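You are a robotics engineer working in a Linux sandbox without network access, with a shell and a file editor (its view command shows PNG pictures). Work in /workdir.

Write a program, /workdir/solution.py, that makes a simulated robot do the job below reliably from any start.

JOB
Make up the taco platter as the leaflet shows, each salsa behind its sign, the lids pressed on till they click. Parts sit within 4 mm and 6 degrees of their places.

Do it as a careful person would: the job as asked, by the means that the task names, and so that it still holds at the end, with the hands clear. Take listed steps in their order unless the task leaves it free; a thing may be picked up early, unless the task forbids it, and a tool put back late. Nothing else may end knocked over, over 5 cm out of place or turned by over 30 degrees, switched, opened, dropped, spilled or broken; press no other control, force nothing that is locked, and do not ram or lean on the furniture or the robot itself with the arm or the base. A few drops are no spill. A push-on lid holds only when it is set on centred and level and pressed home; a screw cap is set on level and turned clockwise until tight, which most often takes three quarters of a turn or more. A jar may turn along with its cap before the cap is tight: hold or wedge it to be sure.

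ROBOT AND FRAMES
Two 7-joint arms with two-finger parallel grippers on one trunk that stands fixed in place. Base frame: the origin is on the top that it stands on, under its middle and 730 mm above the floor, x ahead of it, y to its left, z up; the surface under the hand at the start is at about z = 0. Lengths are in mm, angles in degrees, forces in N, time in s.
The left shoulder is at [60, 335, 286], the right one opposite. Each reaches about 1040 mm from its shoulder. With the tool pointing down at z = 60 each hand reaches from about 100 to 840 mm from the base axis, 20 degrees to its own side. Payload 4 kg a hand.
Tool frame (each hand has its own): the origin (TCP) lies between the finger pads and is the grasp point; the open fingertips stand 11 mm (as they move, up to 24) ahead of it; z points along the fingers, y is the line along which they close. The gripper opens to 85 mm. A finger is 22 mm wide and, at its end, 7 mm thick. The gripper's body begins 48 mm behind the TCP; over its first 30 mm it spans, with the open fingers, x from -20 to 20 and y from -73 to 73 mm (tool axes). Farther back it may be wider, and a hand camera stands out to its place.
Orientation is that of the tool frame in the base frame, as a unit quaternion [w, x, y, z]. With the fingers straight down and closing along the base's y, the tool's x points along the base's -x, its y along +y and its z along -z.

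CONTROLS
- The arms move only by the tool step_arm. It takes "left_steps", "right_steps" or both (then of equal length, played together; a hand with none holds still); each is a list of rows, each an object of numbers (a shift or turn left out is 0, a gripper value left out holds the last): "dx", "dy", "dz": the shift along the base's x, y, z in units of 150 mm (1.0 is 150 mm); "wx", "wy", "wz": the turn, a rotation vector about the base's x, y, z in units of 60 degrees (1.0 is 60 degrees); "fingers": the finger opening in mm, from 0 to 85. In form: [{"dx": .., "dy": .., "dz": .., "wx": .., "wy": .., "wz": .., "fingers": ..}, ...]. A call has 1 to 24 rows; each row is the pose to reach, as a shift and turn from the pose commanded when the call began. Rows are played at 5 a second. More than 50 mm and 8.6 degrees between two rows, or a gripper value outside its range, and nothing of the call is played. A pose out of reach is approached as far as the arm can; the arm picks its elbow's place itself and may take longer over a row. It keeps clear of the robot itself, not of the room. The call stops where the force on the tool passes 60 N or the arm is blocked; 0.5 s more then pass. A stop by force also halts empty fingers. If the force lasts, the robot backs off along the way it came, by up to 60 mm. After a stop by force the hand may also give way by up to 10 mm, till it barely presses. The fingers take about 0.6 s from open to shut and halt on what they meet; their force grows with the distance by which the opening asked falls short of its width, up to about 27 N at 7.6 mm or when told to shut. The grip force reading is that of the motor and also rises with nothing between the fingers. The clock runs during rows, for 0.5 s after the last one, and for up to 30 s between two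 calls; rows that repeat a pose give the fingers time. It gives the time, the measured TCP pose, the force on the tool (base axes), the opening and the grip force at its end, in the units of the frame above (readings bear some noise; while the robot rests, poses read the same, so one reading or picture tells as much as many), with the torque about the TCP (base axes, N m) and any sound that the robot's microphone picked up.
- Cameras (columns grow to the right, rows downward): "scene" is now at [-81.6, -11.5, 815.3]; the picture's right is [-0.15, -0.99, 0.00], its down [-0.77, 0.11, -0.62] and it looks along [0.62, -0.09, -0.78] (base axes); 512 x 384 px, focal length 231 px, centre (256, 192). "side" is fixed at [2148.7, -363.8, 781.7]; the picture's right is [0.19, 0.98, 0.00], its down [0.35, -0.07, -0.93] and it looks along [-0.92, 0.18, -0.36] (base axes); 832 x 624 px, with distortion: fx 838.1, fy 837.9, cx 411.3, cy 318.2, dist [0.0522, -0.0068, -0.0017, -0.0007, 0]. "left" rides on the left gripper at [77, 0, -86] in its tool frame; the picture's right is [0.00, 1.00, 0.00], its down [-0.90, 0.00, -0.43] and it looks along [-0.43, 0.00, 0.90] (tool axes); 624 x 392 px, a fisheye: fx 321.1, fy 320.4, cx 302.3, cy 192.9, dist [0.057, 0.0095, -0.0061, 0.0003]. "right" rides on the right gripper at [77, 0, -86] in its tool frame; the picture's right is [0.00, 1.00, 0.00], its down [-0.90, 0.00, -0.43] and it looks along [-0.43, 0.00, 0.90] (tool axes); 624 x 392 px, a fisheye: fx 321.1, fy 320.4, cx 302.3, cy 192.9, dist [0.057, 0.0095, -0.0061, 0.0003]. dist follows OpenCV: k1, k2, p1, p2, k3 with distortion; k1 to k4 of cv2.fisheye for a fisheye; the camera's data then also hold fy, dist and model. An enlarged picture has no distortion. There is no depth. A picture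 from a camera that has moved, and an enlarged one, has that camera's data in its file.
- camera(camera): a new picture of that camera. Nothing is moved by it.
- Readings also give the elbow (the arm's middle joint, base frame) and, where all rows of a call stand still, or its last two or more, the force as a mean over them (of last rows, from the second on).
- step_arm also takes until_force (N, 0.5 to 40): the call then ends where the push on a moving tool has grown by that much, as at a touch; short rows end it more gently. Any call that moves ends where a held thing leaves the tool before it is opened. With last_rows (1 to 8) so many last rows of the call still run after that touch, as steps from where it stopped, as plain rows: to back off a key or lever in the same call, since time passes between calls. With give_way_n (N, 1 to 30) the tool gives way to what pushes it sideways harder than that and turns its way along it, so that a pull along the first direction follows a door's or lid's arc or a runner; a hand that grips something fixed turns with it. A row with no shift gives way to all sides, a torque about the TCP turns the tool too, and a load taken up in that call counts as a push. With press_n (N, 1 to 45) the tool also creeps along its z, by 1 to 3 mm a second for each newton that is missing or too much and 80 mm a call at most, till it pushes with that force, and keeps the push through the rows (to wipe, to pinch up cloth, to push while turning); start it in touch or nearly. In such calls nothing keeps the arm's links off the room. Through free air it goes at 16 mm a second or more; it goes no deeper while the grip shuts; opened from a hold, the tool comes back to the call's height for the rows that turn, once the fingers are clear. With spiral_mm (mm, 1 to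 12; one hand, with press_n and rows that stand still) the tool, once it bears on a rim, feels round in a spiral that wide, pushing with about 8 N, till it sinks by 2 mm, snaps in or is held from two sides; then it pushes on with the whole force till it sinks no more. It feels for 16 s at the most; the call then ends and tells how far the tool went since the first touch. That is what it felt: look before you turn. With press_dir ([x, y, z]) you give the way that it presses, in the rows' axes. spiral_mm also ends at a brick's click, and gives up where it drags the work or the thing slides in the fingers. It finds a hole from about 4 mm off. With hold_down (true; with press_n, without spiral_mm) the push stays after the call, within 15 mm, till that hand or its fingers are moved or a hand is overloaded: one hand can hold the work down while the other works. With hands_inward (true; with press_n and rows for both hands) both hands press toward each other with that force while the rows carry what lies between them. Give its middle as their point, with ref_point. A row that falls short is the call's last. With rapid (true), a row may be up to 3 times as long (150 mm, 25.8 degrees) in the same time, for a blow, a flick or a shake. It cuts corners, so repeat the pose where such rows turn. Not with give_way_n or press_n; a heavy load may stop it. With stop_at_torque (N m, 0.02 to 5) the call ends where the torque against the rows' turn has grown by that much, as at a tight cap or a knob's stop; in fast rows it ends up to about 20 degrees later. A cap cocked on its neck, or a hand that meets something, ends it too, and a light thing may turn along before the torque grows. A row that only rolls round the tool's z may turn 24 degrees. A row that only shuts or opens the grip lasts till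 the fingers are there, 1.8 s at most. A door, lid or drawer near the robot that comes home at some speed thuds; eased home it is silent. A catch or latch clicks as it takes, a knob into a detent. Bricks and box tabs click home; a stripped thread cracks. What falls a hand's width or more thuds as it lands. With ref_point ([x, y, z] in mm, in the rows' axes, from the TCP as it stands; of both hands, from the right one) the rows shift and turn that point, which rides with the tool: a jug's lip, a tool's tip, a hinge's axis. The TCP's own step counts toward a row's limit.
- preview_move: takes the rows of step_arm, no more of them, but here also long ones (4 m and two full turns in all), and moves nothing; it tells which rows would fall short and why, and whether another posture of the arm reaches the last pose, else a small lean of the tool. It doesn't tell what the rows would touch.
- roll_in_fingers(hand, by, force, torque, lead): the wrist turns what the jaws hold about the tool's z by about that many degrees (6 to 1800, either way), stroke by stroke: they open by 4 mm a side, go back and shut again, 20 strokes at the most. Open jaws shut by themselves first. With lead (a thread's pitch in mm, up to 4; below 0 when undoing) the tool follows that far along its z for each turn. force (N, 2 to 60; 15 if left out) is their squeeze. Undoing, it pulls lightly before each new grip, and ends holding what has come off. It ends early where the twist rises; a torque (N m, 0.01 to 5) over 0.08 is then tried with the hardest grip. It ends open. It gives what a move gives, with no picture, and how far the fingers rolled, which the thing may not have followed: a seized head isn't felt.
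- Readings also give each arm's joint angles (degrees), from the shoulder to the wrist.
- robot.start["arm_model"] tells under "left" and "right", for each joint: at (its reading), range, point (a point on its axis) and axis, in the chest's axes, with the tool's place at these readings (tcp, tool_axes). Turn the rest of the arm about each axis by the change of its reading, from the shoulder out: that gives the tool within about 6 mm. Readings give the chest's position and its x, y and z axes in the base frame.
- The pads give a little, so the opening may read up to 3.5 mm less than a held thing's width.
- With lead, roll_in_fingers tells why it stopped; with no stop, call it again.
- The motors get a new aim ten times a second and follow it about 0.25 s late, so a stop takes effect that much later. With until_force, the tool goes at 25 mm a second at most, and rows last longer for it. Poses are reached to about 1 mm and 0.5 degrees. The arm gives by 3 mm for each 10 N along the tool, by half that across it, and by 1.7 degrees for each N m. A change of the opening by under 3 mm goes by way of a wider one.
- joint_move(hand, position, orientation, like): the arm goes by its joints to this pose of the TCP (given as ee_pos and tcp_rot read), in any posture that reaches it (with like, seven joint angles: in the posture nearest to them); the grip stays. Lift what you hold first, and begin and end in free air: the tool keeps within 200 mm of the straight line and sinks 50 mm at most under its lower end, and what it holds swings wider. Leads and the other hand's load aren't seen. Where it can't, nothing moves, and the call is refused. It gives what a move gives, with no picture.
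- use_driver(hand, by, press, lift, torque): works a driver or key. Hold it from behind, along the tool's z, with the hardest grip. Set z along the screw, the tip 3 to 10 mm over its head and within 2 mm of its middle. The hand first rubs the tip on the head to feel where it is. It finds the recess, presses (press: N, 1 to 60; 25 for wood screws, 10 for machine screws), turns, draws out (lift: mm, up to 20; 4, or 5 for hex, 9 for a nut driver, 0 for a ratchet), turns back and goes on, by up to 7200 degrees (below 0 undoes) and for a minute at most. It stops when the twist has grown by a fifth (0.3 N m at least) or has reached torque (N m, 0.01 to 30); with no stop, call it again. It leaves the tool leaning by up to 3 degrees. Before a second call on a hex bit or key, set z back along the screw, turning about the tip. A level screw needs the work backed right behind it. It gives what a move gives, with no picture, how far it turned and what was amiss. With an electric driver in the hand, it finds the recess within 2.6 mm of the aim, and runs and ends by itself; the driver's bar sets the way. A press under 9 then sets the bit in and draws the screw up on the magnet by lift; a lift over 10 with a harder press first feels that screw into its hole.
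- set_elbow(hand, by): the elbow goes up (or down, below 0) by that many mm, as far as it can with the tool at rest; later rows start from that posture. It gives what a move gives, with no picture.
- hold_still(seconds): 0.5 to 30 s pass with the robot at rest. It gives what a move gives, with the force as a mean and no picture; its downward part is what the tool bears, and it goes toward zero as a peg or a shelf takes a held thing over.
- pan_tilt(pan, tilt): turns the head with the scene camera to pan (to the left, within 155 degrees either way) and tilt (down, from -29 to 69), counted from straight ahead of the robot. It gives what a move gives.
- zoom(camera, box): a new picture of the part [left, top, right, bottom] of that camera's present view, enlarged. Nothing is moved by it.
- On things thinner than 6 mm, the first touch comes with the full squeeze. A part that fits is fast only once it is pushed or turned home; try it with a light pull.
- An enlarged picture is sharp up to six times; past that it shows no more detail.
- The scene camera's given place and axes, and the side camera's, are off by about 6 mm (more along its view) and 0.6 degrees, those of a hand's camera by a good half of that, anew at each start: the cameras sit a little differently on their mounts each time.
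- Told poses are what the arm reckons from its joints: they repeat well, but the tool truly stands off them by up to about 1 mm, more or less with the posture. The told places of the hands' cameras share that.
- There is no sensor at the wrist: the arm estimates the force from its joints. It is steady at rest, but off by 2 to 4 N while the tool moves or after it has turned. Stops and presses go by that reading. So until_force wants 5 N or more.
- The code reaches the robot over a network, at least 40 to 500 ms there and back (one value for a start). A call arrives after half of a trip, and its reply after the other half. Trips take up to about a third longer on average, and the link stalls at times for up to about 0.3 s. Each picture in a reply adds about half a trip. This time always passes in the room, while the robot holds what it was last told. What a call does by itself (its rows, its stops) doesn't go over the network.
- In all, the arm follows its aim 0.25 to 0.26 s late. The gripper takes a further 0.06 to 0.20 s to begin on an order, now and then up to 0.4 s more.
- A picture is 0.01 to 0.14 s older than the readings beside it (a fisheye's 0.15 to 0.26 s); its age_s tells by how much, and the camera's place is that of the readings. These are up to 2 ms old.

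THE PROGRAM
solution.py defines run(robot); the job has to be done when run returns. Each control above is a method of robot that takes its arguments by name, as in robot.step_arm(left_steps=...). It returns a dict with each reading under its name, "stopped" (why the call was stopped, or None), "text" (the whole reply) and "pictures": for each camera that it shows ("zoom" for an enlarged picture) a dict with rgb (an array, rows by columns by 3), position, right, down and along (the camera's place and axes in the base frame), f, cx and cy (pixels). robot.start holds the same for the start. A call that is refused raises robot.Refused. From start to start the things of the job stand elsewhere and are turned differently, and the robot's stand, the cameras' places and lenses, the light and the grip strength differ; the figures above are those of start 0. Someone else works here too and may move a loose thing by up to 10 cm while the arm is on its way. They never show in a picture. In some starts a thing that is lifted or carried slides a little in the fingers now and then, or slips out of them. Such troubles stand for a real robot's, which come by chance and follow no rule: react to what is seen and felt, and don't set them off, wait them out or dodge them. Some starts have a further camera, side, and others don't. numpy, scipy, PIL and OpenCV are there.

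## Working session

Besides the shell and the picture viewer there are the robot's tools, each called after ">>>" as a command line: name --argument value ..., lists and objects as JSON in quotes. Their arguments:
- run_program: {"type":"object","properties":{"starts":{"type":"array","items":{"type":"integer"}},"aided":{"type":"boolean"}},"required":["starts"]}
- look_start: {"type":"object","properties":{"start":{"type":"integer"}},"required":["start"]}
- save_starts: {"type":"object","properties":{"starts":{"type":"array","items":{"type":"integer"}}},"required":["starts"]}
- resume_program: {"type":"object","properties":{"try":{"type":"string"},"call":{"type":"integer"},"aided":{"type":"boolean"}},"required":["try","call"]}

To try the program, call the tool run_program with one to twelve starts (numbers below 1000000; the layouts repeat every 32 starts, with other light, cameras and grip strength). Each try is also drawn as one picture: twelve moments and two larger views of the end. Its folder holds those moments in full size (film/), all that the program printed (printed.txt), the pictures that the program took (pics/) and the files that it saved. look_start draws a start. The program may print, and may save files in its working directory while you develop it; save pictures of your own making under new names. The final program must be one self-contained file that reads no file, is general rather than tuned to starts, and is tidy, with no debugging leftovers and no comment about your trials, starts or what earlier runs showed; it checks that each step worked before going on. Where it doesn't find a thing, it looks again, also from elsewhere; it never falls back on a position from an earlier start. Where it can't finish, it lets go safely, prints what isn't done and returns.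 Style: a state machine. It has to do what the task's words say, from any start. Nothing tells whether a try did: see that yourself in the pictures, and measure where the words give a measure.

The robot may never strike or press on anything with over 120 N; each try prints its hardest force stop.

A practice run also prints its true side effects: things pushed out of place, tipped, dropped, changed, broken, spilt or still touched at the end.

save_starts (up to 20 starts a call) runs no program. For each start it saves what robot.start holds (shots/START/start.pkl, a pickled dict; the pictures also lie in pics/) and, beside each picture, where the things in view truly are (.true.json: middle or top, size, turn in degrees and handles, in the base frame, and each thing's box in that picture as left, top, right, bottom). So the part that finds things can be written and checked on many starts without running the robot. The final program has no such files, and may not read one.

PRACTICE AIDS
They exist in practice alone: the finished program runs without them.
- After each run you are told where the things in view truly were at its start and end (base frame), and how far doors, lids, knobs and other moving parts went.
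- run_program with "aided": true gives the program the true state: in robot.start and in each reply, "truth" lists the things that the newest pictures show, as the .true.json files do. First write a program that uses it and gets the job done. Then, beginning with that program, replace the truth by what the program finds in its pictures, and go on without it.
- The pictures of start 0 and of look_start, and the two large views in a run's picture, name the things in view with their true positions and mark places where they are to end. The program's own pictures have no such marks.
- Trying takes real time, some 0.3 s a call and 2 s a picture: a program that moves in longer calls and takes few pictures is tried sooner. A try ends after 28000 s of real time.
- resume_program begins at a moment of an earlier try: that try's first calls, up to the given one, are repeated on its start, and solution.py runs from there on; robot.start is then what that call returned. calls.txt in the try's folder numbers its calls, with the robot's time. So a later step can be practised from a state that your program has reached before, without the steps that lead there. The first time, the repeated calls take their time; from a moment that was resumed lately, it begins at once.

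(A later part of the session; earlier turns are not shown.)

```bash
cd /workdir && dmesg 2>/dev/null | grep -i -E "oom|killed" | tail -3; /usr/bin/time -v python s1.py 2>&1 | grep -E "Maximum res" ; sed -n '121,$p' runs/018_start37/dbg.txt | grep -v -E "^  place|^APPROACH|^TAKE|^PUT|^RELEASE|width" | sed 's/salsa //; s/  */ /g' | awk '/CHOOSE/{p=($0~/taco 3|lime|orange cup|sign/)} p' | cut -c1-130 | head -150
```

```text
CHOOSE @ 190 t 370 taco 3 cpu 0.0
 measure 192 taco [-0.1 0.5 -0.1 0. 0. 0. ] merit 0.55 | beef taco d=[-0.3 0.8 -1. ] tilt 0.0/0
 measure 195 taco [-0.1 -0.1 0.1 -0. 0. 0. ] merit 0.54 | beef taco d=[-0.4 0.7 -0.9] tilt 0.0/0
 grip right lean 10.0 cost 1.8 0.0 0.0 9.0 9.0 taco 3
 load 202 [ 0.4 -0.2 0.9 -0.6 1.1 -0.1] sup 0.80 | beef taco d=[0.8 1. 0.3] tilt 1.2/1
 load 207 [ 0.3 0. 0. -0.4 -0.1 0.2] sup 0.83 | beef taco d=[1. 0.5 0.2] tilt 0.9/2
 load 210 [-0.4 0.1 0.1 -0.1 -0. 0. ] sup 0.84 | beef taco d=[1. 0.7 0.8] tilt 0.5/1
 seated [ 0.4 -0.2 -0.6] [ 2.2 -0.1 2. ] [ 0.4 -0.2 -0.6] True
 measure 215 taco [-0.7 0.1 -1.7 0.2 -0.6 -0.2] merit 0.51 | beef taco d=[-0.6 -0. -0.9] tilt 0.7/0
CHOOSE @ 215 t 414 lime 1 cpu 0.7
 measure 217 lime [-0.1 -0.8 -0.1 0. -0. -0. ] merit 0.53 | lime half d=[ 0.1 -0.7 -0.1] tilt 0.0/0
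 measure 220 lime [ 0.1 0. 0.3 -0. 0. -0. ] merit 0.51 | lime half d=[ 0.2 -0.6 0.2] tilt 0.0/0
 grip right lean 10.0 cost 1.3 270 45 9.0 9.0 lime 1
 call 226 stopped in row 13 (right hand): the held thing left the tool; the commanded pose is now the measured one None
 SETBACK the right arm was stopped (stopped in row 13 (right hand): the held thing left the tool; the commanded pose is now the me
RECOVER @ 226 t 440
SEARCH @ 228 t 443
 board [573.3 -16.2 28. ] ['red', 'green', 'orange', 'white'] [array([-2.6, 0.9, 2.4]), array([-0.6, -2.4, 5.2])]
 lime [ 506. -505. 12.] 0 | lime half d=[0.8 0.8 0.1] tilt 0.0/0
 lime [ 562. -228. 24.] 0 | lime half d=[-0. 0.7 0.3] tilt 0.1/0
CHOOSE @ 232 t 449 lime 1 cpu 0.2
 measure 234 lime [-0.2 -0.1 -0.2 0. -0. -0. ] merit 0.54 | lime half d=[-0.2 0.6 0.1] tilt 0.0/0
 measure 237 lime [-0. 0. 0.2 0. -0. -0. ] merit 0.54 | lime half d=[-0.2 0.7 0.3] tilt 0.0/0
 grip right lean -0.0 cost 0.5 15 45 9.0 9.0 lime 1
 load 244 [ 0.9 0.4 1.5 0.3 -0.5 -0.1] sup 0.96 | lime half d=[0.2 0.9 1.1] tilt 1.2/1
 load 249 [ 0.8 0.3 0.4 0.1 -0.4 -0.1] sup 0.97 | lime half d=[1.4 1.5 2.4] tilt 0.5/1
 seated [0.5 0.3 2.3] [-1. -1. 0.3] [0.5 0.3 2.3] True
 measure 255 lime [-0.9 -1.5 -0. -0. -0. 0. ] merit 0.54 | lime half d=[-0.1 0.3 -0.1] tilt 0.0/0
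CHOOSE @ 255 t 491 lime 2 cpu 0.3
 measure 258 lime [-1.3 -0.6 -0.1 0. -0. -0. ] merit 0.54 | lime half d=[-0.5 0.1 0. ] tilt 0.0/0
 measure 261 lime [ 0.1 0.1 -0. -0. -0. 0. ] merit 0.53 | lime half d=[-0.3 0.3 -0. ] tilt 0.0/0
 grip right lean -0.0 cost 0.6 75 45 9.0 9.0 lime 2
 load 269 [ 0.2 0.2 0.7 -0.1 -0.4 -0. ] sup 0.96 | lime half d=[-0.6 0.1 0.7] tilt 0.6/0
 load 271 [ 0.5 0.5 -0.1 -0.1 -0. -0. ] sup 0.96 | lime half d=[-0. 1.1 1. ] tilt 0.3/0
 seated [0.3 0.1 0.7] [1.8 0.8 1. ] [0.3 0.1 0.7] True
 measure 276 lime [-0.2 -0.4 -0. 0. -0. -0. ] merit 0.54 | lime half d=[-0.4 -0.3 -0.1] tilt 0.0/0
CHOOSE @ 325 t 620 orange cup cpu 0.1
 measure 327 orange cup [-0.1 0.3 0.3 -0. -0. 0. ] merit 0.59 | orange cup d=[ 1. -0.1 0.1] tilt 0.0/0
 measure 330 orange cup [ 0. -0.2 0.2 -0. -0. 0. ] merit 0.56 | orange cup d=[ 1. -0.3 0.3] tilt 0.1/0
 grip left lean -0.0 cost 0.1 345 330 9.0 9.0 orange cup
 load 340 [ 1.1 0.6 1. -0.6 -7. -0. ] sup 0.83 | orange cup d=[-1. 0. 1.2] tilt 6.9/0
 load 343 [ 0. 0.2 -0.4 0. -0.1 0. ] sup 0.86 | orange cup d=[-0.8 -0.2 1.1] tilt 0.3/7
 seated [ 0.3 -0.1 3.7] [0.2 2.3 1.2] [ 0.3 -0.1 3.7] True
 measure 350 orange cup [ 1. -0.7 -0.7 -2.7 -5. 0. ] merit 0.52 | orange cup d=[-1.1 1.3 -1. ] tilt 5.6/0
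CHOOSE @ 350 t 665 orange cup cpu 0.1
 measure 352 orange cup [ 0.3 -0.5 1.5 2.7 4.9 0. ] merit 0.48 | orange cup d=[ 0.8 -0.2 0.6] tilt 0.0/0
 measure 355 orange cup [ 0. 0.1 0.3 -0. -0.1 0. ] merit 0.51 | orange cup d=[0.8 0. 0.9] tilt 0.1/0
 grip left lean -0.0 cost 0.0 330 330 9.0 9.0 orange cup
 load 363 [ 1.1 0.6 0.6 -0.6 -6.8 -0.1] sup 0.83 | orange cup d=[-1.1 0.3 1.2] tilt 6.9/0
 load 365 [ 0. -0. 0.3 0.3 -0.2 0. ] sup 0.85 | orange cup d=[-0.3 0.1 1.4] tilt 0.3/7
 seated [0.6 0.1 4.4] [-1.1 1. -0.4] [0.6 0.1 4.4] True
 measure 370 orange cup [ 0.2 -0.4 -0.6 -2.9 -5. -0. ] merit 0.53 | orange cup d=[-1.9 0.7 -0.9] tilt 5.8/0
CHOOSE @ 370 t 696 orange cup cpu 0.0
 measure 372 orange cup [ 0.6 -0.2 1.3 2.9 5. -0. ] merit 0.49 | orange cup d=[ 0.5 -0.4 0.6] tilt 0.0/0
 measure 375 orange cup [-0. -0.1 0.3 -0. -0.1 -0. ] merit 0.49 | orange cup d=[ 0.5 -0.5 0.8] tilt 0.1/0
 grip left lean -0.0 cost 0.0 330 330 9.0 9.0 orange cup
 load 382 [ 1.5 0.4 0.6 -0.4 -7. -0. ] sup 0.83 | orange cup d=[-0.8 0. 0.8] tilt 7.0/0
 load 386 [-0. 0.1 0. 0.1 0. 0. ] sup 0.86 | orange cup d=[-0.2 -0.2 1.5] tilt 0.2/7
 seated [ 0.1 -0.6 4. ] [-1.5 -0.1 1. ] [ 0.1 -0.6 4. ] True
 measure 390 orange cup [ 0.5 -0.6 -0.6 -2.7 -5. -0. ] merit 0.53 | orange cup d=[-1.5 0.6 -1.1] tilt 5.7/0
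CHOOSE @ 390 t 726 orange cup cpu 0.1
 measure 392 orange cup [ 0.3 -0.4 1.5 2.7 5. -0. ] merit 0.49 | orange cup d=[ 0.5 -0.7 0.5] tilt 0.0/0
 measure 395 orange cup [-0.1 -0.1 0.3 -0. -0.1 -0. ] merit 0.50 | orange cup d=[ 0.4 -0.8 0.9] tilt 0.1/0
 grip left lean -0.0 cost 0.0 330 330 9.0 9.0 orange cup
 load 402 [ 1.6 0.6 0.2 -0.5 -7. -0. ] sup 0.82 | orange cup d=[-0.4 0. 1.5] tilt 7.0/0
 load 404 [ 0.1 0.2 0.5 0. -0.2 0. ] sup 0.84 | orange cup d=[-0.3 0.4 1.4] tilt 0.1/7
 seated [0.5 0.2 4.2] [-0.8 2. 0.3] [0.5 0.2 4.2] True
 measure 409 orange cup [ 0.6 -0.6 -1. -2.7 -5. -0. ] merit 0.52 | orange cup d=[-1.4 0.5 -1.2] tilt 5.7/0
CHOOSE @ 409 t 756 orange cup cpu 0.1
 measure 411 orange cup [ 0.9 -0.1 1.6 2.7 5. -0. ] merit 0.46 | orange cup d=[ 1.2 -0.5 0.5] tilt 0.0/0
 measure 414 orange cup [ 0. -0.1 0.3 -0. -0. -0. ] merit 0.50 | orange cup d=[ 1.2 -0.5 0.9] tilt 0.0/0
 grip left lean -0.0 cost 0.0 330 330 9.0 9.0 orange cup
 load 421 [ 0.9 0.7 0.8 -0.6 -6.8 -0. ] sup 0.82 | orange cup d=[-1. -0.1 1.6] tilt 7.1/0
 load 423 [ 0.2 0. 0.5 0.3 -0.2 0. ] sup 0.85 | orange cup d=[-0.3 0.4 1.4] tilt 0.2/7
 seated [0.2 0.1 4.5] [-0.8 3.8 0.4] [0.2 0.1 4.5] True
 measure 428 orange cup [ 0.6 -0.5 0.6 0. -0. 0. ] merit 0.48 | orange cup d=[ 0.5 -0.5 0.4] tilt 0.0/0
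CHOOSE @ 485 t 895 lid of the orange cup cpu 1.2
 measure 487 lid [-0.3 1.1 0.6 -0. 0.1 0. ] merit 0.44 
 measure 490 lid [-0.1 -0.2 0.1 -0. -0. 0. ] merit 0.39 
 grip left lean -0.0 cost 2.7 0 270 9.0 9.0 lid of the orange cup
 load 497 [-1.3 0.4 0.5 -1.1 0.6 0. ] sup 0.64 
 load 501 [ 0.1 -0.3 0.2 -0.4 -0.3 -0. ] sup 0.79 
 call 505 stopped in row 11 (left hand): the force on the tool changed by as much as was asked; the commanded pose now lies on the
 seated [ 0. -0.3 0.2] [0.3 1.9 0.2] [ 0. -0.3 0.2] snap True
 measure 508 lid [ 0.1 -0.6 0.4 -0.1 0.2 0. ] merit 0.34 
CHOOSE @ 528 t 975 red sign cpu 0.1
 measure 530 red sign [ 0.7 -0.2 0.1 0. -0. -0.5] merit 0.54 | red sign d=[ 1. -0.6 -0.1] tilt 0.0/0
 measure 533 red sign [ 0. -0.2 0. -0. -0. -0. ] merit 0.52 | red sign d=[ 1. -0.8 -0.1] tilt 0.0/0
 grip left lean 26.0 cost 3.6 0.0 0.0 9.0 9.0 red sign
 load 543 [-0.4 -0. -0. -0. -0. -0. ] sup 0.94 | red sign d=[-0.1 -1.9 0.1] tilt 0.2/0
 load 545 [-0.2 -0. 0. 0. 0.1 0. ] sup 0.95 | red sign d=[-0.2 -1.6 -0.5] tilt 0.2/0
 seated [ 0.1 -0.2 -0.2] [-0.1 -0.9 -0.9] [ 0.1 -0.2 -0.2] True
 measure 549 red sign [ 0.3 0.9 -0.4 0. 0. 0. ] merit 0.48 | red sign d=[-0.1 -0.8 -0. ] tilt 0.0/0
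CHOOSE @ 549 t 1014 green sign cpu 0.1
 measure 551 green sign [ 0. -0.5 -0.1 0. -0. -0. ] merit 0.52 | green sign d=[ 1. 0.4 -0.1] tilt 0.0/0
 measure 554 green sign [-0.9 -0.7 -2.1 -0.4 0.5 0.1] merit 0.48 | green sign d=[ 0.3 -0.1 -2.2] tilt 0.6/0
 grip left lean 11.0 cost 5.1 0.0 0.0 9.0 6.0 green sign
 load 561 [-0.3 0. 0.1 -0. -0.3 -0.1] sup 0.57 | green sign d=[-1. -1.5 -2.2] tilt 0.3/0
 load 565 [ 0.3 0. -0.1 -0.1 -0.2 -0.1] sup 0.61 | green sign d=[-1.2 -1.8 -2.1] tilt 0.4/0
 seated [-0.4 -0.5 -1.7] [-1.1 0.2 1.4] [-0.4 -0.5 -1.7] True
 measure 572 green sign [-0.3 0.3 -1. 0. -7.7 -0.1] merit 0.31 | green sign d=[-1. -1. -1.1] tilt 7.7/9
CHOOSE @ 572 t 1056 green sign cpu 0.1
 measure 575 green sign [-5.3 1.1 1.6 -0. 7.7 -0.1] merit 0.49 | green sign d=[-3.6 0.2 -0.1] tilt 0.0/9
 measure 578 green sign [ 5.4 0. -1.2 0. -7.5 -0. ] merit 0.31 | green sign d=[-1.1 0.2 -1.5] tilt 7.5/9
 grip right lean 5.0 cost 2.5 0.0 0.0 6.0 6.0 green sign
 load 586 [ 0.4 -0. -0.1 -0.1 -0.9 -0.1] sup 0.62 | green sign d=[-1.1 -0.7 -1.5] tilt 1.1/2
 load 588 [ 0.2 0. -0. -0.1 -0.1 -0. ] sup 0.63 | green sign d=[-0.5 -0.1 -1.4] tilt 0.2/1
 seated [-0.7 -0.3 -1.5] [-3.3 2. 0.8] [-0.7 -0.3 -1.5] True
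 measure 593 green sign [-0.2 0.1 -1. 0. -7.6 -0. ] merit 0.30 | green sign d=[-1. 0.5 -1.4] tilt 7.6/9
CHOOSE @ 593 t 1094 green sign cpu 0.1
 measure 595 green sign [-5.1 0.3 1.8 -0. 7.6 0. ] merit 0.48 | green sign d=[-3.4 0.8 -0.1] tilt 0.0/9
 measure 598 green sign [ 4.6 -0.2 -0.8 0. -6.3 -0. ] merit 0.29 | green sign d=[-1.2 0.7 -1.1] tilt 6.4/9
 grip right lean 5.0 cost 2.5 0.0 0.0 6.0 6.0 green sign
 load 605 [ 1.4 0. -0.3 0.1 -1.6 0.3] sup 0.57 | green sign d=[ 0.1 -0.3 -1.1] tilt 1.3/2
 load 607 [-0.3 0.1 0.1 -0. -0.3 0. ] sup 0.63 | green sign d=[-0.5 -0.4 -1.6] tilt 0.5/1
 seated [-0.6 -0. -1.2] [1.1 0.8 0.2] [-0.6 -0. -1.2] True
 measure 612 green sign [-0.4 0.5 -0.9 -0. -7.7 -0.1] merit 0.30 | green sign d=[-1. 0. -1.2] tilt 7.7/9
CHOOSE @ 612 t 1125 green sign cpu 0.1
 measure 614 green sign [-5.1 0.2 1.6 0. 7.7 -0. ] merit 0.48 | green sign d=[-3.3 0.2 -0.1] tilt 0.0/9
 measure 617 green sign [ 4.4 -0. -0.4 -0. -6. 0. ] merit 0.30 | green sign d=[-1.2 0.2 -0.7] tilt 6.0/9
 grip right lean 5.0 cost 2.5 0.0 0.0 6.0 6.0 green sign
 load 627 [ 1.3 0.1 -0.3 -0.1 -2.2 -0. ] sup 0.64 | green sign d=[-0.1 -0.1 -1. ] tilt 2.4/3
 load 629 [ 0. 0. -0.1 -0.2 -0.4 -0.1] sup 0.64 | green sign d=[-0.9 0.3 -0.7] tilt 0.5/1
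 seated [-0.1 -0.3 -0.9] [ 0.3 -1.6 0.8] [-0.1 -0.3 -0.9] True
 measure 635 green sign [ 0.6 0.3 -0.3 0. 0. -0.1] merit 0.40 | green sign d=[-0.1 0.9 -0.4] tilt 0.0/0
CHOOSE @ 635 t 1160 orange sign cpu 0.1
 measure 638 orange sign [ 0.1 -0.3 -0. 0. -0. -0.4] merit 0.54 | orange sign d=[ 0.5 0. -0.1] tilt 0.0/0
 measure 641 orange sign [-0.1 -0.1 -0.5 -0. 0. -0. ] merit 0.53 | orange sign d=[ 0.5 -0.1 -0.6] tilt 0.0/0
 grip left lean 11.0 cost 2.0 0.0 0.0 9.0 6.0 orange sign
 load 649 [-0.2 0. 0.1 -0.1 0.5 -0.2] sup 0.65 | orange sign d=[ 0. -1.4 -0.7] tilt 0.5/1
 load 651 [ 0.6 0. 2.1 -0. 0.4 0. ] sup 0.79 | orange sign d=[ 0.8 -1.4 1.6] tilt 0.4/1
 load 653 [ 0.1 0. 0.1 -0. 0.1 -0.1] sup 0.83 | orange sign d=[ 1. -1. 1.3] tilt 0.2/1
 seated [-0.1 0.2 1.4] [0.1 0.4 1.1] [-0.1 0.2 1.4] True
 measure 658 orange sign [-1.8 1. -0.3 0. 0. 0.2] merit 0.51 | orange sign d=[-1. -0.4 -0.2] tilt 0.0/2
CHOOSE @ 658 t 1202 white sign cpu 0.0
 measure 660 white sign [-0.7 -1.3 -0.3 0. 0. 0.1] merit 0.52 | white sign d=[ 0.2 0.5 -0.4] tilt 0.0/0
 measure 663 white sign [ 0.1 -0.1 -0.3 -0. 0. 0. ] merit 0.51 | white sign d=[ 0.3 0.4 -0.6] tilt 0.0/0
 grip left lean 5.0 cost 1.4 0.0 0.0 9.0 6.0 white sign
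 load 671 [ 1.4 0. -0.3 0.1 -1.8 0.2] sup 0.54 | white sign d=[ 0.8 -1.3 3.7] tilt 1.9/0
 load 673 [ 0.4 -0. 0.6 0. 4.1 0.1] sup 0.91 | white sign d=[ 2.3 -1.4 4.3] tilt 3.9/2
 load 675 [ 0.2 -0. -0. 0.1 0.2 0.1] sup 0.87 | white sign d=[ 2.3 -0.6 4.5] tilt 0.3/2
 load 677 [-0.4 0. 0.2 0. -0.1 0. ] sup 0.86 | white sign d=[ 2.1 -1.9 4.6] tilt 0.3/2
 seated [0.8 0.3 4.2] [ 1. -0.5 -0.2] [0.8 0.3 4.2] True
 measure 682 white sign [-2. 1.1 -0.2 0. -0. -0. ] merit 0.52 | white sign d=[-0.5 -0.2 -0.1] tilt 0.0/3
```

```bash
cd /workdir && sed -n '/^5[5-9] /,/^79 /p' runs/018_start37/log.txt | cut -c1-150; grep -E "^18[2-6] |^22[3-8] " runs/018_start37/log.txt | cut -c1-170;  echo; grep -E "^39[5-9] |^40[0-5] " runs/018_start33/log.txt | cut -c1-150; grep -A12 "CHOOSE.*green sign" runs/018_start33/dbg.txt | head -14 | cut -c1-150
```

```text
55 113.2 step_arm r 15 {'until_force': 5.5} [520.9, -91.5, 61.8] F [-0.7, -0.1, -2.4] w 34.8 31.4 elb [ 393. -342.  543.] stopped in row 13 (right han
56 114.9 step_arm r 1 {} [521.2, -91.4, 62.2] F [0.7, -0.9, -0.5] w 51.5 0.0 elb [ 393. -342.  543.] None []
57 117.4 step_arm r 7 {} [521.2, -91.7, 122.6] F [1.5, -0.9, -0.5] w 51.5 0.1 elb [ 367. -359.  572.] None []
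59 120.3 step_arm r 6 {} [405.3, -31.8, 198.2] F [0.5, 0.6, 0.2] w 85.2 0.0 elb [ 385. -343.  553.] None []
60 122.5 step_arm r 5 {} [405.8, -32.7, 217.5] F [0.8, -0.1, -0.2] w 85.2 0.0 elb [ 378. -345.  561.] None []
61 123.7 step_arm r 2 {} [406.6, -29.5, 222.3] F [0.8, -1.5, -2.1] w 85.2 0.0 elb [ 378. -344.  561.] None []
62 125.3 step_arm r 3 {} [406.1, -29.9, 260.8] F [-0.5, -1.5, -2.3] w 85.2 0.0 elb [ 364. -345.  576.] None []
63 126.7 set_elbow r 0 {'hand': 'right', 'by': 150} [406.1, -29.8, 260.6] F [-1.0, -0.4, -0.4] w 85.2 0.1 elb [ 346. -341.  594.] None []
64 129.4 step_arm r 10 {} [357.1, -256.1, 336.2] F [-0.6, -0.2, -1.1] w 85.2 0.0 elb [ 223. -542.  611.] stopped in row 8 (right hand): the arm was bl
65 130.7 step_arm r 2 {} [357.0, -257.2, 337.5] F [0.4, -1.9, -1.0] w 85.2 0.0 elb [ 222. -542.  611.] None []
66 134.0 set_elbow r 0 {'hand': 'right', 'by': 150} [357.2, -257.3, 337.4] F [-0.1, -0.5, -1.5] w 85.2 0.1 elb [  61. -368.  705.] None []
67 136.0 step_arm r 4 {} [334.9, -365.6, 369.6] F [0.8, -0.8, -2.2] w 85.2 0.1 elb [  31. -440.  691.] None []
68 137.6 step_arm r 3 {} [361.9, -387.7, 309.4] F [0.7, -1.5, -1.2] w 85.2 0.1 elb [  61. -430.  695.] None []
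70 140.9 step_arm r 8 {} [622.0, -385.6, 308.7] F [-0.3, -1.1, -1.1] w 85.2 0.1 elb [ 323. -473.  582.] None []
71 143.2 set_elbow r 0 {'hand': 'right', 'by': 150} [622.3, -385.6, 309.4] F [-0.2, -1.6, -2.8] w 85.2 0.0 elb [ 308. -401.  618.] None []
73 148.5 step_arm r 13 {} [373.3, -26.9, 309.0] F [-0.1, -1.1, -1.6] w 85.2 0.0 elb [ 337. -340.  603.] None []
74 149.8 step_arm r 2 {} [373.4, -27.3, 310.3] F [0.3, 0.0, -1.0] w 85.2 0.1 elb [ 336. -339.  603.] None []
75 151.1 set_elbow r 0 {'hand': 'right', 'by': 150} [373.4, -27.3, 310.4] F [0.4, 0.0, -0.6] w 85.2 0.1 elb [ 324. -338.  614.] None []
76 154.9 step_arm r 10 {} [345.4, -260.5, 352.5] F [1.7, -1.6, -3.4] w 85.2 0.1 elb [ 178. -529.  637.] stopped in row 8 (right hand): the arm was blo
77 156.2 step_arm r 2 {} [345.7, -260.3, 353.6] F [-0.2, -1.8, -1.8] w 85.2 0.1 elb [ 179. -529.  637.] None []
78 158.8 set_elbow r 0 {'hand': 'right', 'by': 150} [345.7, -260.1, 353.6] F [-0.4, -2.0, -0.7] w 85.2 0.1 elb [  58. -390.  702.] None []
79 160.6 step_arm r 4 {} [334.9, -365.2, 370.5] F [1.1, -1.7, -0.3] w 85.2 0.1 elb [  32. -451.  688.] None []
183 357.3 step_arm r 1 {} [615.3, -415.8, 66.7] F [1.6, 1.0, -1.2] w 41.5 9.5 elb [ 362. -423.  563.] None []
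184 360.3 step_arm r 8 {} [615.7, -415.6, 151.9] F [1.7, 0.1, -1.6] w 38.0 0.1 elb [ 331. -416.  596.] stopped in row 8 (right hand): the held thing left the tool; the co
185 361.8 step_arm r 1 {} [615.6, -415.6, 151.7] F [1.4, 0.1, -1.7] w 62.0 0.1 elb [ 331. -416.  596.] None []
186 363.8 step_arm r 5 {} [615.7, -415.8, 171.1] F [1.1, 1.1, -1.8] w 62.0 0.0 elb [ 325. -414.  602.] None []
224 433.3 step_arm r 1 {} [589.4, -494.2, 33.9] F [1.0, -0.6, 0.2] w 43.2 20.1 elb [ 375. -382.  560.] None []
225 436.2 step_arm r 8 {} [589.6, -494.2, 130.0] F [1.5, 0.0, -1.0] w 43.2 20.2 elb [ 333. -375.  603.] None []
226 439.7 step_arm r 20 {} [566.2, -124.4, 129.6] F [1.3, -0.7, -0.2] w 36.0 0.0 elb [ 311. -273.  618.] stopped in row 13 (right hand): the held thing left the tool; the
227 441.2 step_arm r 1 {} [566.6, -127.1, 129.7] F [2.1, -0.8, 0.9] w 63.5 0.1 elb [ 311. -274.  619.] None []
228 443.1 step_arm r 5 {} [567.0, -129.2, 148.8] F [2.9, 0.5, -0.6] w 64.0 0.2 elb [ 303. -278.  625.] None []

395 722.1 step_arm l 1 {} [435.2, 390.5, 141.5] F [-2.0, 0.1, -1.6] w 68.3 0.1 elb [159. 469. 671.] None []
396 723.8 step_arm l 3 {} [494.7, 390.4, 121.8] F [-2.1, 0.6, -0.5] w 68.3 0.0 elb [203. 418. 672.] None []
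398 725.6 step_arm l 2 {} [495.0, 391.1, 122.2] F [-2.5, 0.7, -1.0] w 68.3 0.0 elb [203. 418. 672.] None []
399 729.5 step_arm l 15 {'until_force': 7.0} [494.9, 391.4, 56.4] F [0.8, -1.7, 1.2] w 68.3 0.0 elb [282. 387. 639.] None []
401 731.4 step_arm l 1 {} [495.0, 391.4, 56.6] F [0.4, -1.9, 1.6] w 50.0 34.9 elb [282. 387. 639.] None []
402 733.8 step_arm l 8 {} [495.0, 391.1, 140.6] F [0.8, -0.9, 0.7] w 50.0 35.1 elb [186. 401. 681.] None []
403 737.5 step_arm l 15 {} [694.1, 50.4, 139.9] F [1.1, -0.1, 0.8] w 50.0 35.3 elb [463. 351. 405.] None []
404 739.4 step_arm l 5 {} [694.5, 52.1, 159.5] F [0.9, -0.1, -1.5] w 50.0 35.7 elb [453. 349. 435.] None []
405 742.5 step_arm l 11 {} [494.5, 390.5, 141.5] F [1.2, 0.0, 0.3] w 50.0 35.3 elb [233. 677. 449.] None []
CHOOSE @ 391 t 713 green sign cpu 0.1
APPROACH @ 391 t 713
  measure 394 green sign [ 0.5  0.5 -0.1  0.  -0.   0. ] merit 0.53 | green salsa sign d=[-0.3  0.8 -0.1] tilt 0.0/0
  measure 397 green sign [-0.   0.3  0.1 -0.  -0.  -0. ] merit 0.51 | green salsa sign d=[-0.3  1.1  0. ] tilt 0.0/0
TAKE @ 397 t 724
  grip left lean 26.0 cost 8.7 0.0 0.0 9.0 6.0 green sign
  width 50.0 35.1
PUT @ 402 t 734
  SETBACK the left arm fell short
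RECOVER @ 403 t 738
SEARCH @ 413 t 759
  board [664.5 -24.9  28. ] ['red', 'green', 'orange', 'white'] [array([-2.7, -0.9,  3.4]), array([-2.2, -4.2,  2.3])]
    green sign [497. 391.  34.] 6 | green salsa sign d=[-2.7  0.3  0. ] tilt 6.3/0
CHOOSE @ 418 t 766 green sign cpu 0.1
```

```bash
cd /workdir; ls; wc -l src/*.py; cat build.py; cat harness.py; cat t_job.py
```

```text
build.py
cmp.py
devlib.py
devworld.py
edit.py
g1.py
g2.py
g3.py
g4.py
g5.py
g6.py
g7.py
geofit.py
harness.py
lk.py
montage.py
p1.py
par_board.pkl
pics
probe_lib.py
runs
s1.py
s2.py
sh.py
shots
solution.py
src
start0
t_fine.py
t_job.py
t_lid.py
t_place.py
t_survey.py
view
   92 src/a_geom.py
  387 src/b_vision.py
  299 src/c_parts.py
  241 src/d_arm.py
  279 src/e_world.py
  132 src/f_survey.py
  134 src/g_grips.py
  216 src/h_porter.py
  254 src/i_job.py
 2034 total
import sys,glob
mods=sys.argv[1:] or sorted(glob.glob('src/[a-z]_*.py'))
out=''.join(open(f).read() for f in sorted(glob.glob('src/[a-z]_*.py')))
for f in sys.argv[1:]: out+='\n\n'+open(f).read()
open('solution.py','w').write(out)
compile(out,'solution.py','exec'); print(len(out.splitlines()),'lines')
# ---- dev harness (never in the final program)
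import pickle, time, glob, os, io, sys
np.set_printoptions(suppress=True,precision=2,linewidth=220)
_kk=lambda k:(k.name+'F'*isinstance(k,Fallen),k.colour)
_KINDS={_kk(k):k for k in [k for k,_ in KIT]+list(FALLEN.values())}
_DEV={'n':0,'k':0}
def _reduce(self): return (_mk,(type(self).__name__,),self.__dict__)
def _key(r): return '%.1f_%.1f_%.1f'%(r['t'],r['left_ee_pos'][0],r['right_ee_pos'][1])
def _freeze(o,seen):
    if isinstance(o,Kind): return ('K',*_kk(o))
    if o is _DEV['robot']: return ('R',)
    if isinstance(o,Shot): o._blurred={}
    if type(o).__name__ in globals() and type(o) is globals()[type(o).__name__] and hasattr(o,'__dict__') and not isinstance(o,(type,Exception)):
        if hasattr(type(o),'__members__'): return ('E',type(o).__name__,o.name)
        if id(o) in seen: return ('ref',id(o))
        seen.add(id(o)); return ('O',type(o).__name__,id(o),{k:_freeze(v,seen) for k,v in o.__dict__.items() if k not in('pictures',)})
    if isinstance(o,dict): return ('D',type(o).__name__,[(_freeze(k,seen),_freeze(v,seen)) for k,v in o.items() if k not in ('pictures','truth')])
    if isinstance(o,(list,tuple,set)): return ('L',type(o).__name__,[_freeze(v,seen) for v in o])
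    if callable(o) or isinstance(o,Exception): return ('V',None)
    return ('V',o)
def _thaw(f,made):
    if f[0]=='K': return _KINDS[f[1],f[2]]
    if f[0]=='R': return _DEV['robot']
    if f[0]=='E': return globals()[f[1]][f[2]]
    if f[0]=='ref': return made[f[1]]
    if f[0]=='O':
        o=made[f[2]]=object.__new__(globals()[f[1]]); o.__dict__.update({k:_thaw(v,made) for k,v in f[3].items()}); return o
    if f[0]=='D':
        import collections
        return (collections.Counter if f[1]=='Counter' else dict)({_thaw(k,made):_thaw(v,made) for k,v in f[2]})
    if f[0]=='L': return {'list':list,'tuple':tuple,'set':set}[f[1]](_thaw(v,made) for v in f[2])
    return f[1]
def checkpoint(obj,rig,label=''):
    pickle.dump((_DEV['n'],_freeze(obj,set())),open('ck_%s.pkl'%_key(rig.readings),'wb')); print('== ck call',_DEV['n'],'t',round(rig.readings['t']),label,flush=True)
def restore(robot):
    _DEV['robot']=robot
    if robot.start['t']<0.5: return None
    me=np.array([float(v) for v in _key(robot.start).split('_')])
    c=sorted((round(float(np.abs(np.array([float(v) for v in f.split('ck_')[1][:-4].split('_')])-me).sum()),1),-os.path.getmtime(f),f) for f in glob.glob('/workdir/runs/*/ck_*.pkl'))
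    fs=[c[0][2]]; print('restored',c[0][0],fs[0],me)
    _DEV['n'],f=pickle.load(open(fs[-1],'rb')); return _thaw(f,{})
_call=Rig.call
def _logged(self,control,**a):
    try: r=_call(self,control,**a)
    except Exception as e: print('  refused',control,e); raise
    _DEV['n']+=1
    if r.get('truth'): _DEV['truth']=r['truth']
    if control not in('zoom','camera'):
        side=a.get('hand') or ('left' if 'left_steps' in a else 'right')
        extra=[l for l in r['text'].splitlines() if any(w in l.lower() for w in('sound','click','thud','crack','heard'))]
        with open('log.txt','a') as f: print(_DEV['n'],round(r.get('t',0),1),control,side[0],len(a.get(side+'_steps',())),{k:v for k,v in a.items() if 'steps' not in k},r.get(side+'_ee_pos'),'F',r.get(side+'_wrist_force'),'w',r.get(side+'_width'),r.get(side+'_finger_force'),'elb',np.round(r.get(side+'_elbow',0)),r['stopped'],extra,file=f)
        if r['stopped'] and 'until_force' not in a or r.get('heard'): dbg('  call',_DEV['n'],r['stopped'],r.get('heard'))
    return r
Rig.call=_logged
_look=Hand.look
def _looked(self,points=None):
    s=_look(self,points); s.id=_DEV['n']
    pickle.dump(dict(side=self.side,tool=s.tool,opening=self.opening,mount=self.mount.copy(),gains=self.gains,joints=self.reading('joint angles'),elbow=self.reading('elbow')),open('pics/%03d.look'%s.id if os.path.isdir('pics') else 'look%03d.look'%s.id,'wb')); return s
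Hand.look=_looked
def mark(shot,outline,pose,color=(255,0,255)):
    imgs=_DEV.setdefault('imgs',{})
    if shot.id not in imgs:
        if len(imgs)>6: imgs.pop(min(imgs))
        imgs[shot.id]=np.clip(shot.rgb,0,255).astype(np.uint8)[:,:,::-1].copy()
    img=imgs[shot.id]; W=carry(pose,outline.point[outline.showing(carry(inverse(pose),shot.camera[:3,3]))])
    if len(W): W=W[unblocked(shot,W)]
    for u in shot.project(W): cv2.circle(img,tuple(int(v) for v in np.round(u*8)),9,color,-1,cv2.LINE_AA,3)
    cv2.imwrite('m%04d.jpg'%shot.id,img,[1,90])
def six(m): return np.r_[m[:3,3],rotation_vector(m[:3,:3])]
def vs_truth(thing):
    T=_DEV.get('truth') or []
    if not T or thing.kind is LID: return ''
    t=min(T,key=lambda t:np.linalg.norm(np.array(t['centre'])-thing.middle))
    return 'truth %s d=%s tilt %.1f/%s'%(t['name'],(thing.middle-t['centre']).round(1),thing.tilt,t['tilt'])
def dbg(*a):
    with open('dbg.txt','a') as f: print(*a,file=f)
def vs_truth(thing):
    T=_DEV.get('truth') or []
    if not T or thing.kind is LID: return ''
    t=min(T,key=lambda t:np.linalg.norm(np.array(t['centre'])-thing.middle))
    return '| %s d=%s tilt %.1f/%s'%(t['name'],(thing.middle-t['centre']).round(1),thing.tilt,t['tilt'])
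def _wrap():
    global measure
    m,sl,sp,ph,cg=measure,Porter.see_load,Porter.see_place,Porter.press_home,Porter.take
    def measure(thing,shots,world):
        b=thing.pose.copy()
        try: m(thing,shots,world)
        finally:
            s=world.masked(shots[-1],thing); mark(s,thing.kind.outline,thing.pose)
            dbg('  measure',s.id,thing.kind.title,six(inverse(b)@thing.pose).round(1),'merit %.2f'%judge(thing.kind,[s],thing.pose),vs_truth(thing))
    def see_load(self,shot):
        b=self.held.copy()
        try: sl(self,shot)
        finally:
            o=self.kind.gripped(self.hand.opening); p=shot.tool@self.held; mark(shot,o,p)
            dbg('  load',shot.id,six(inverse(b)@self.held).round(1),'sup %.2f'%edge_support(o,[shot],p)[0],vs_truth(self.thing))
    def see_place(self,shots):
        place=self.place; r=sp(self,shots); l=place.landmark.thing if place.landmark else None; o=l.kind.outline if l else BOARD
        s=self.world.masked(shots[-1],l,self.thing); mark(s,o,r@inverse(place.offset),(0,255,0))
        dbg('  place',six(inverse(place.pose(self.world))@r).round(1),np.round(edge_support(o,[s],r@inverse(place.offset)),2)); return r
    def press_home(self,goal):
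        a=step_between(goal,self.hand.tool)[:3].round(1); f=self.hand.force; r=ph(self,goal); dbg('  seated',a,f,step_between(goal,self.hand.tool)[:3].round(1),self.hand.rig.sounds,r); return r
    def take(self):
        g=self.grip; dbg('  grip',g.hand.side,'lean',-lean_and_yaw(g.hold[:3,:3])[0][1].round(),'cost %.1f'%g.cost,g.take_spin,g.put_spin,g.take_gap,g.put_gap,self.place.name)
        try: cg(self)
        finally: dbg('  width',self.hand.opening,self.hand.reading('finger_force'))
    Porter.see_load,Porter.see_place,Porter.press_home,Porter.take=see_load,see_place,press_home,take
    for st in State:
        if st is State.DONE: continue
        def w(self,f=getattr(Job,st.name.lower()),st=st):
            if st in (State.CHOOSE,State.ROLL,State.PUT,State.RELEASE,State.INSPECT):
                pickle.dump((_DEV['n'],_freeze(self,set())),open('ck_%s.pkl'%_key(self.rig.readings),'wb'))
            t0=time.process_time(); n=_DEV['n']; t=self.rig.readings['t']
            if st is not State.CHOOSE: dbg(st.name,'@',n,'t',round(t))
            try: return f(self)
            except Setback as e: dbg('  SETBACK',e); print(self.place and self.place.name,'@',_DEV['n'],end=': '); raise
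            finally:
                _DEV['cpu']=_DEV.get('cpu',0)+time.process_time()-t0
                if st is State.CHOOSE: dbg('CHOOSE @',n,'t',round(t),self.place and self.place.name,'cpu %.1f'%(time.process_time()-t0))
                if st in(State.SURVEY,State.SEARCH) and self.world:
                    dbg('  board',self.world.board[:3,3].round(1),self.scout.order,[h.mount[:3,3].round(1) for h in self.hands])
                    for th in self.world.things:
                        if st is State.SURVEY or th.kind is self.place.kind: dbg('   ',th.kind.title,th.middle.round(),round(th.tilt),vs_truth(th))
        setattr(Job,st.name.lower(),w)
_wrap()
def run(robot):
    w0=time.time(); job=restore(robot)
    if job:
        job.rig.readings.update(robot.start)
        for h in job.hands: h.aim=h.tool
        job.failed_grips=collections.defaultdict(list,job.failed_grips)
    else: job=Job(robot)
    try: job.run()
    finally: print('t',round(job.rig.readings['t']),'calls',_DEV['n'],'cpu',round(_DEV.get('cpu',0)),'real',round(time.time()-w0))
```

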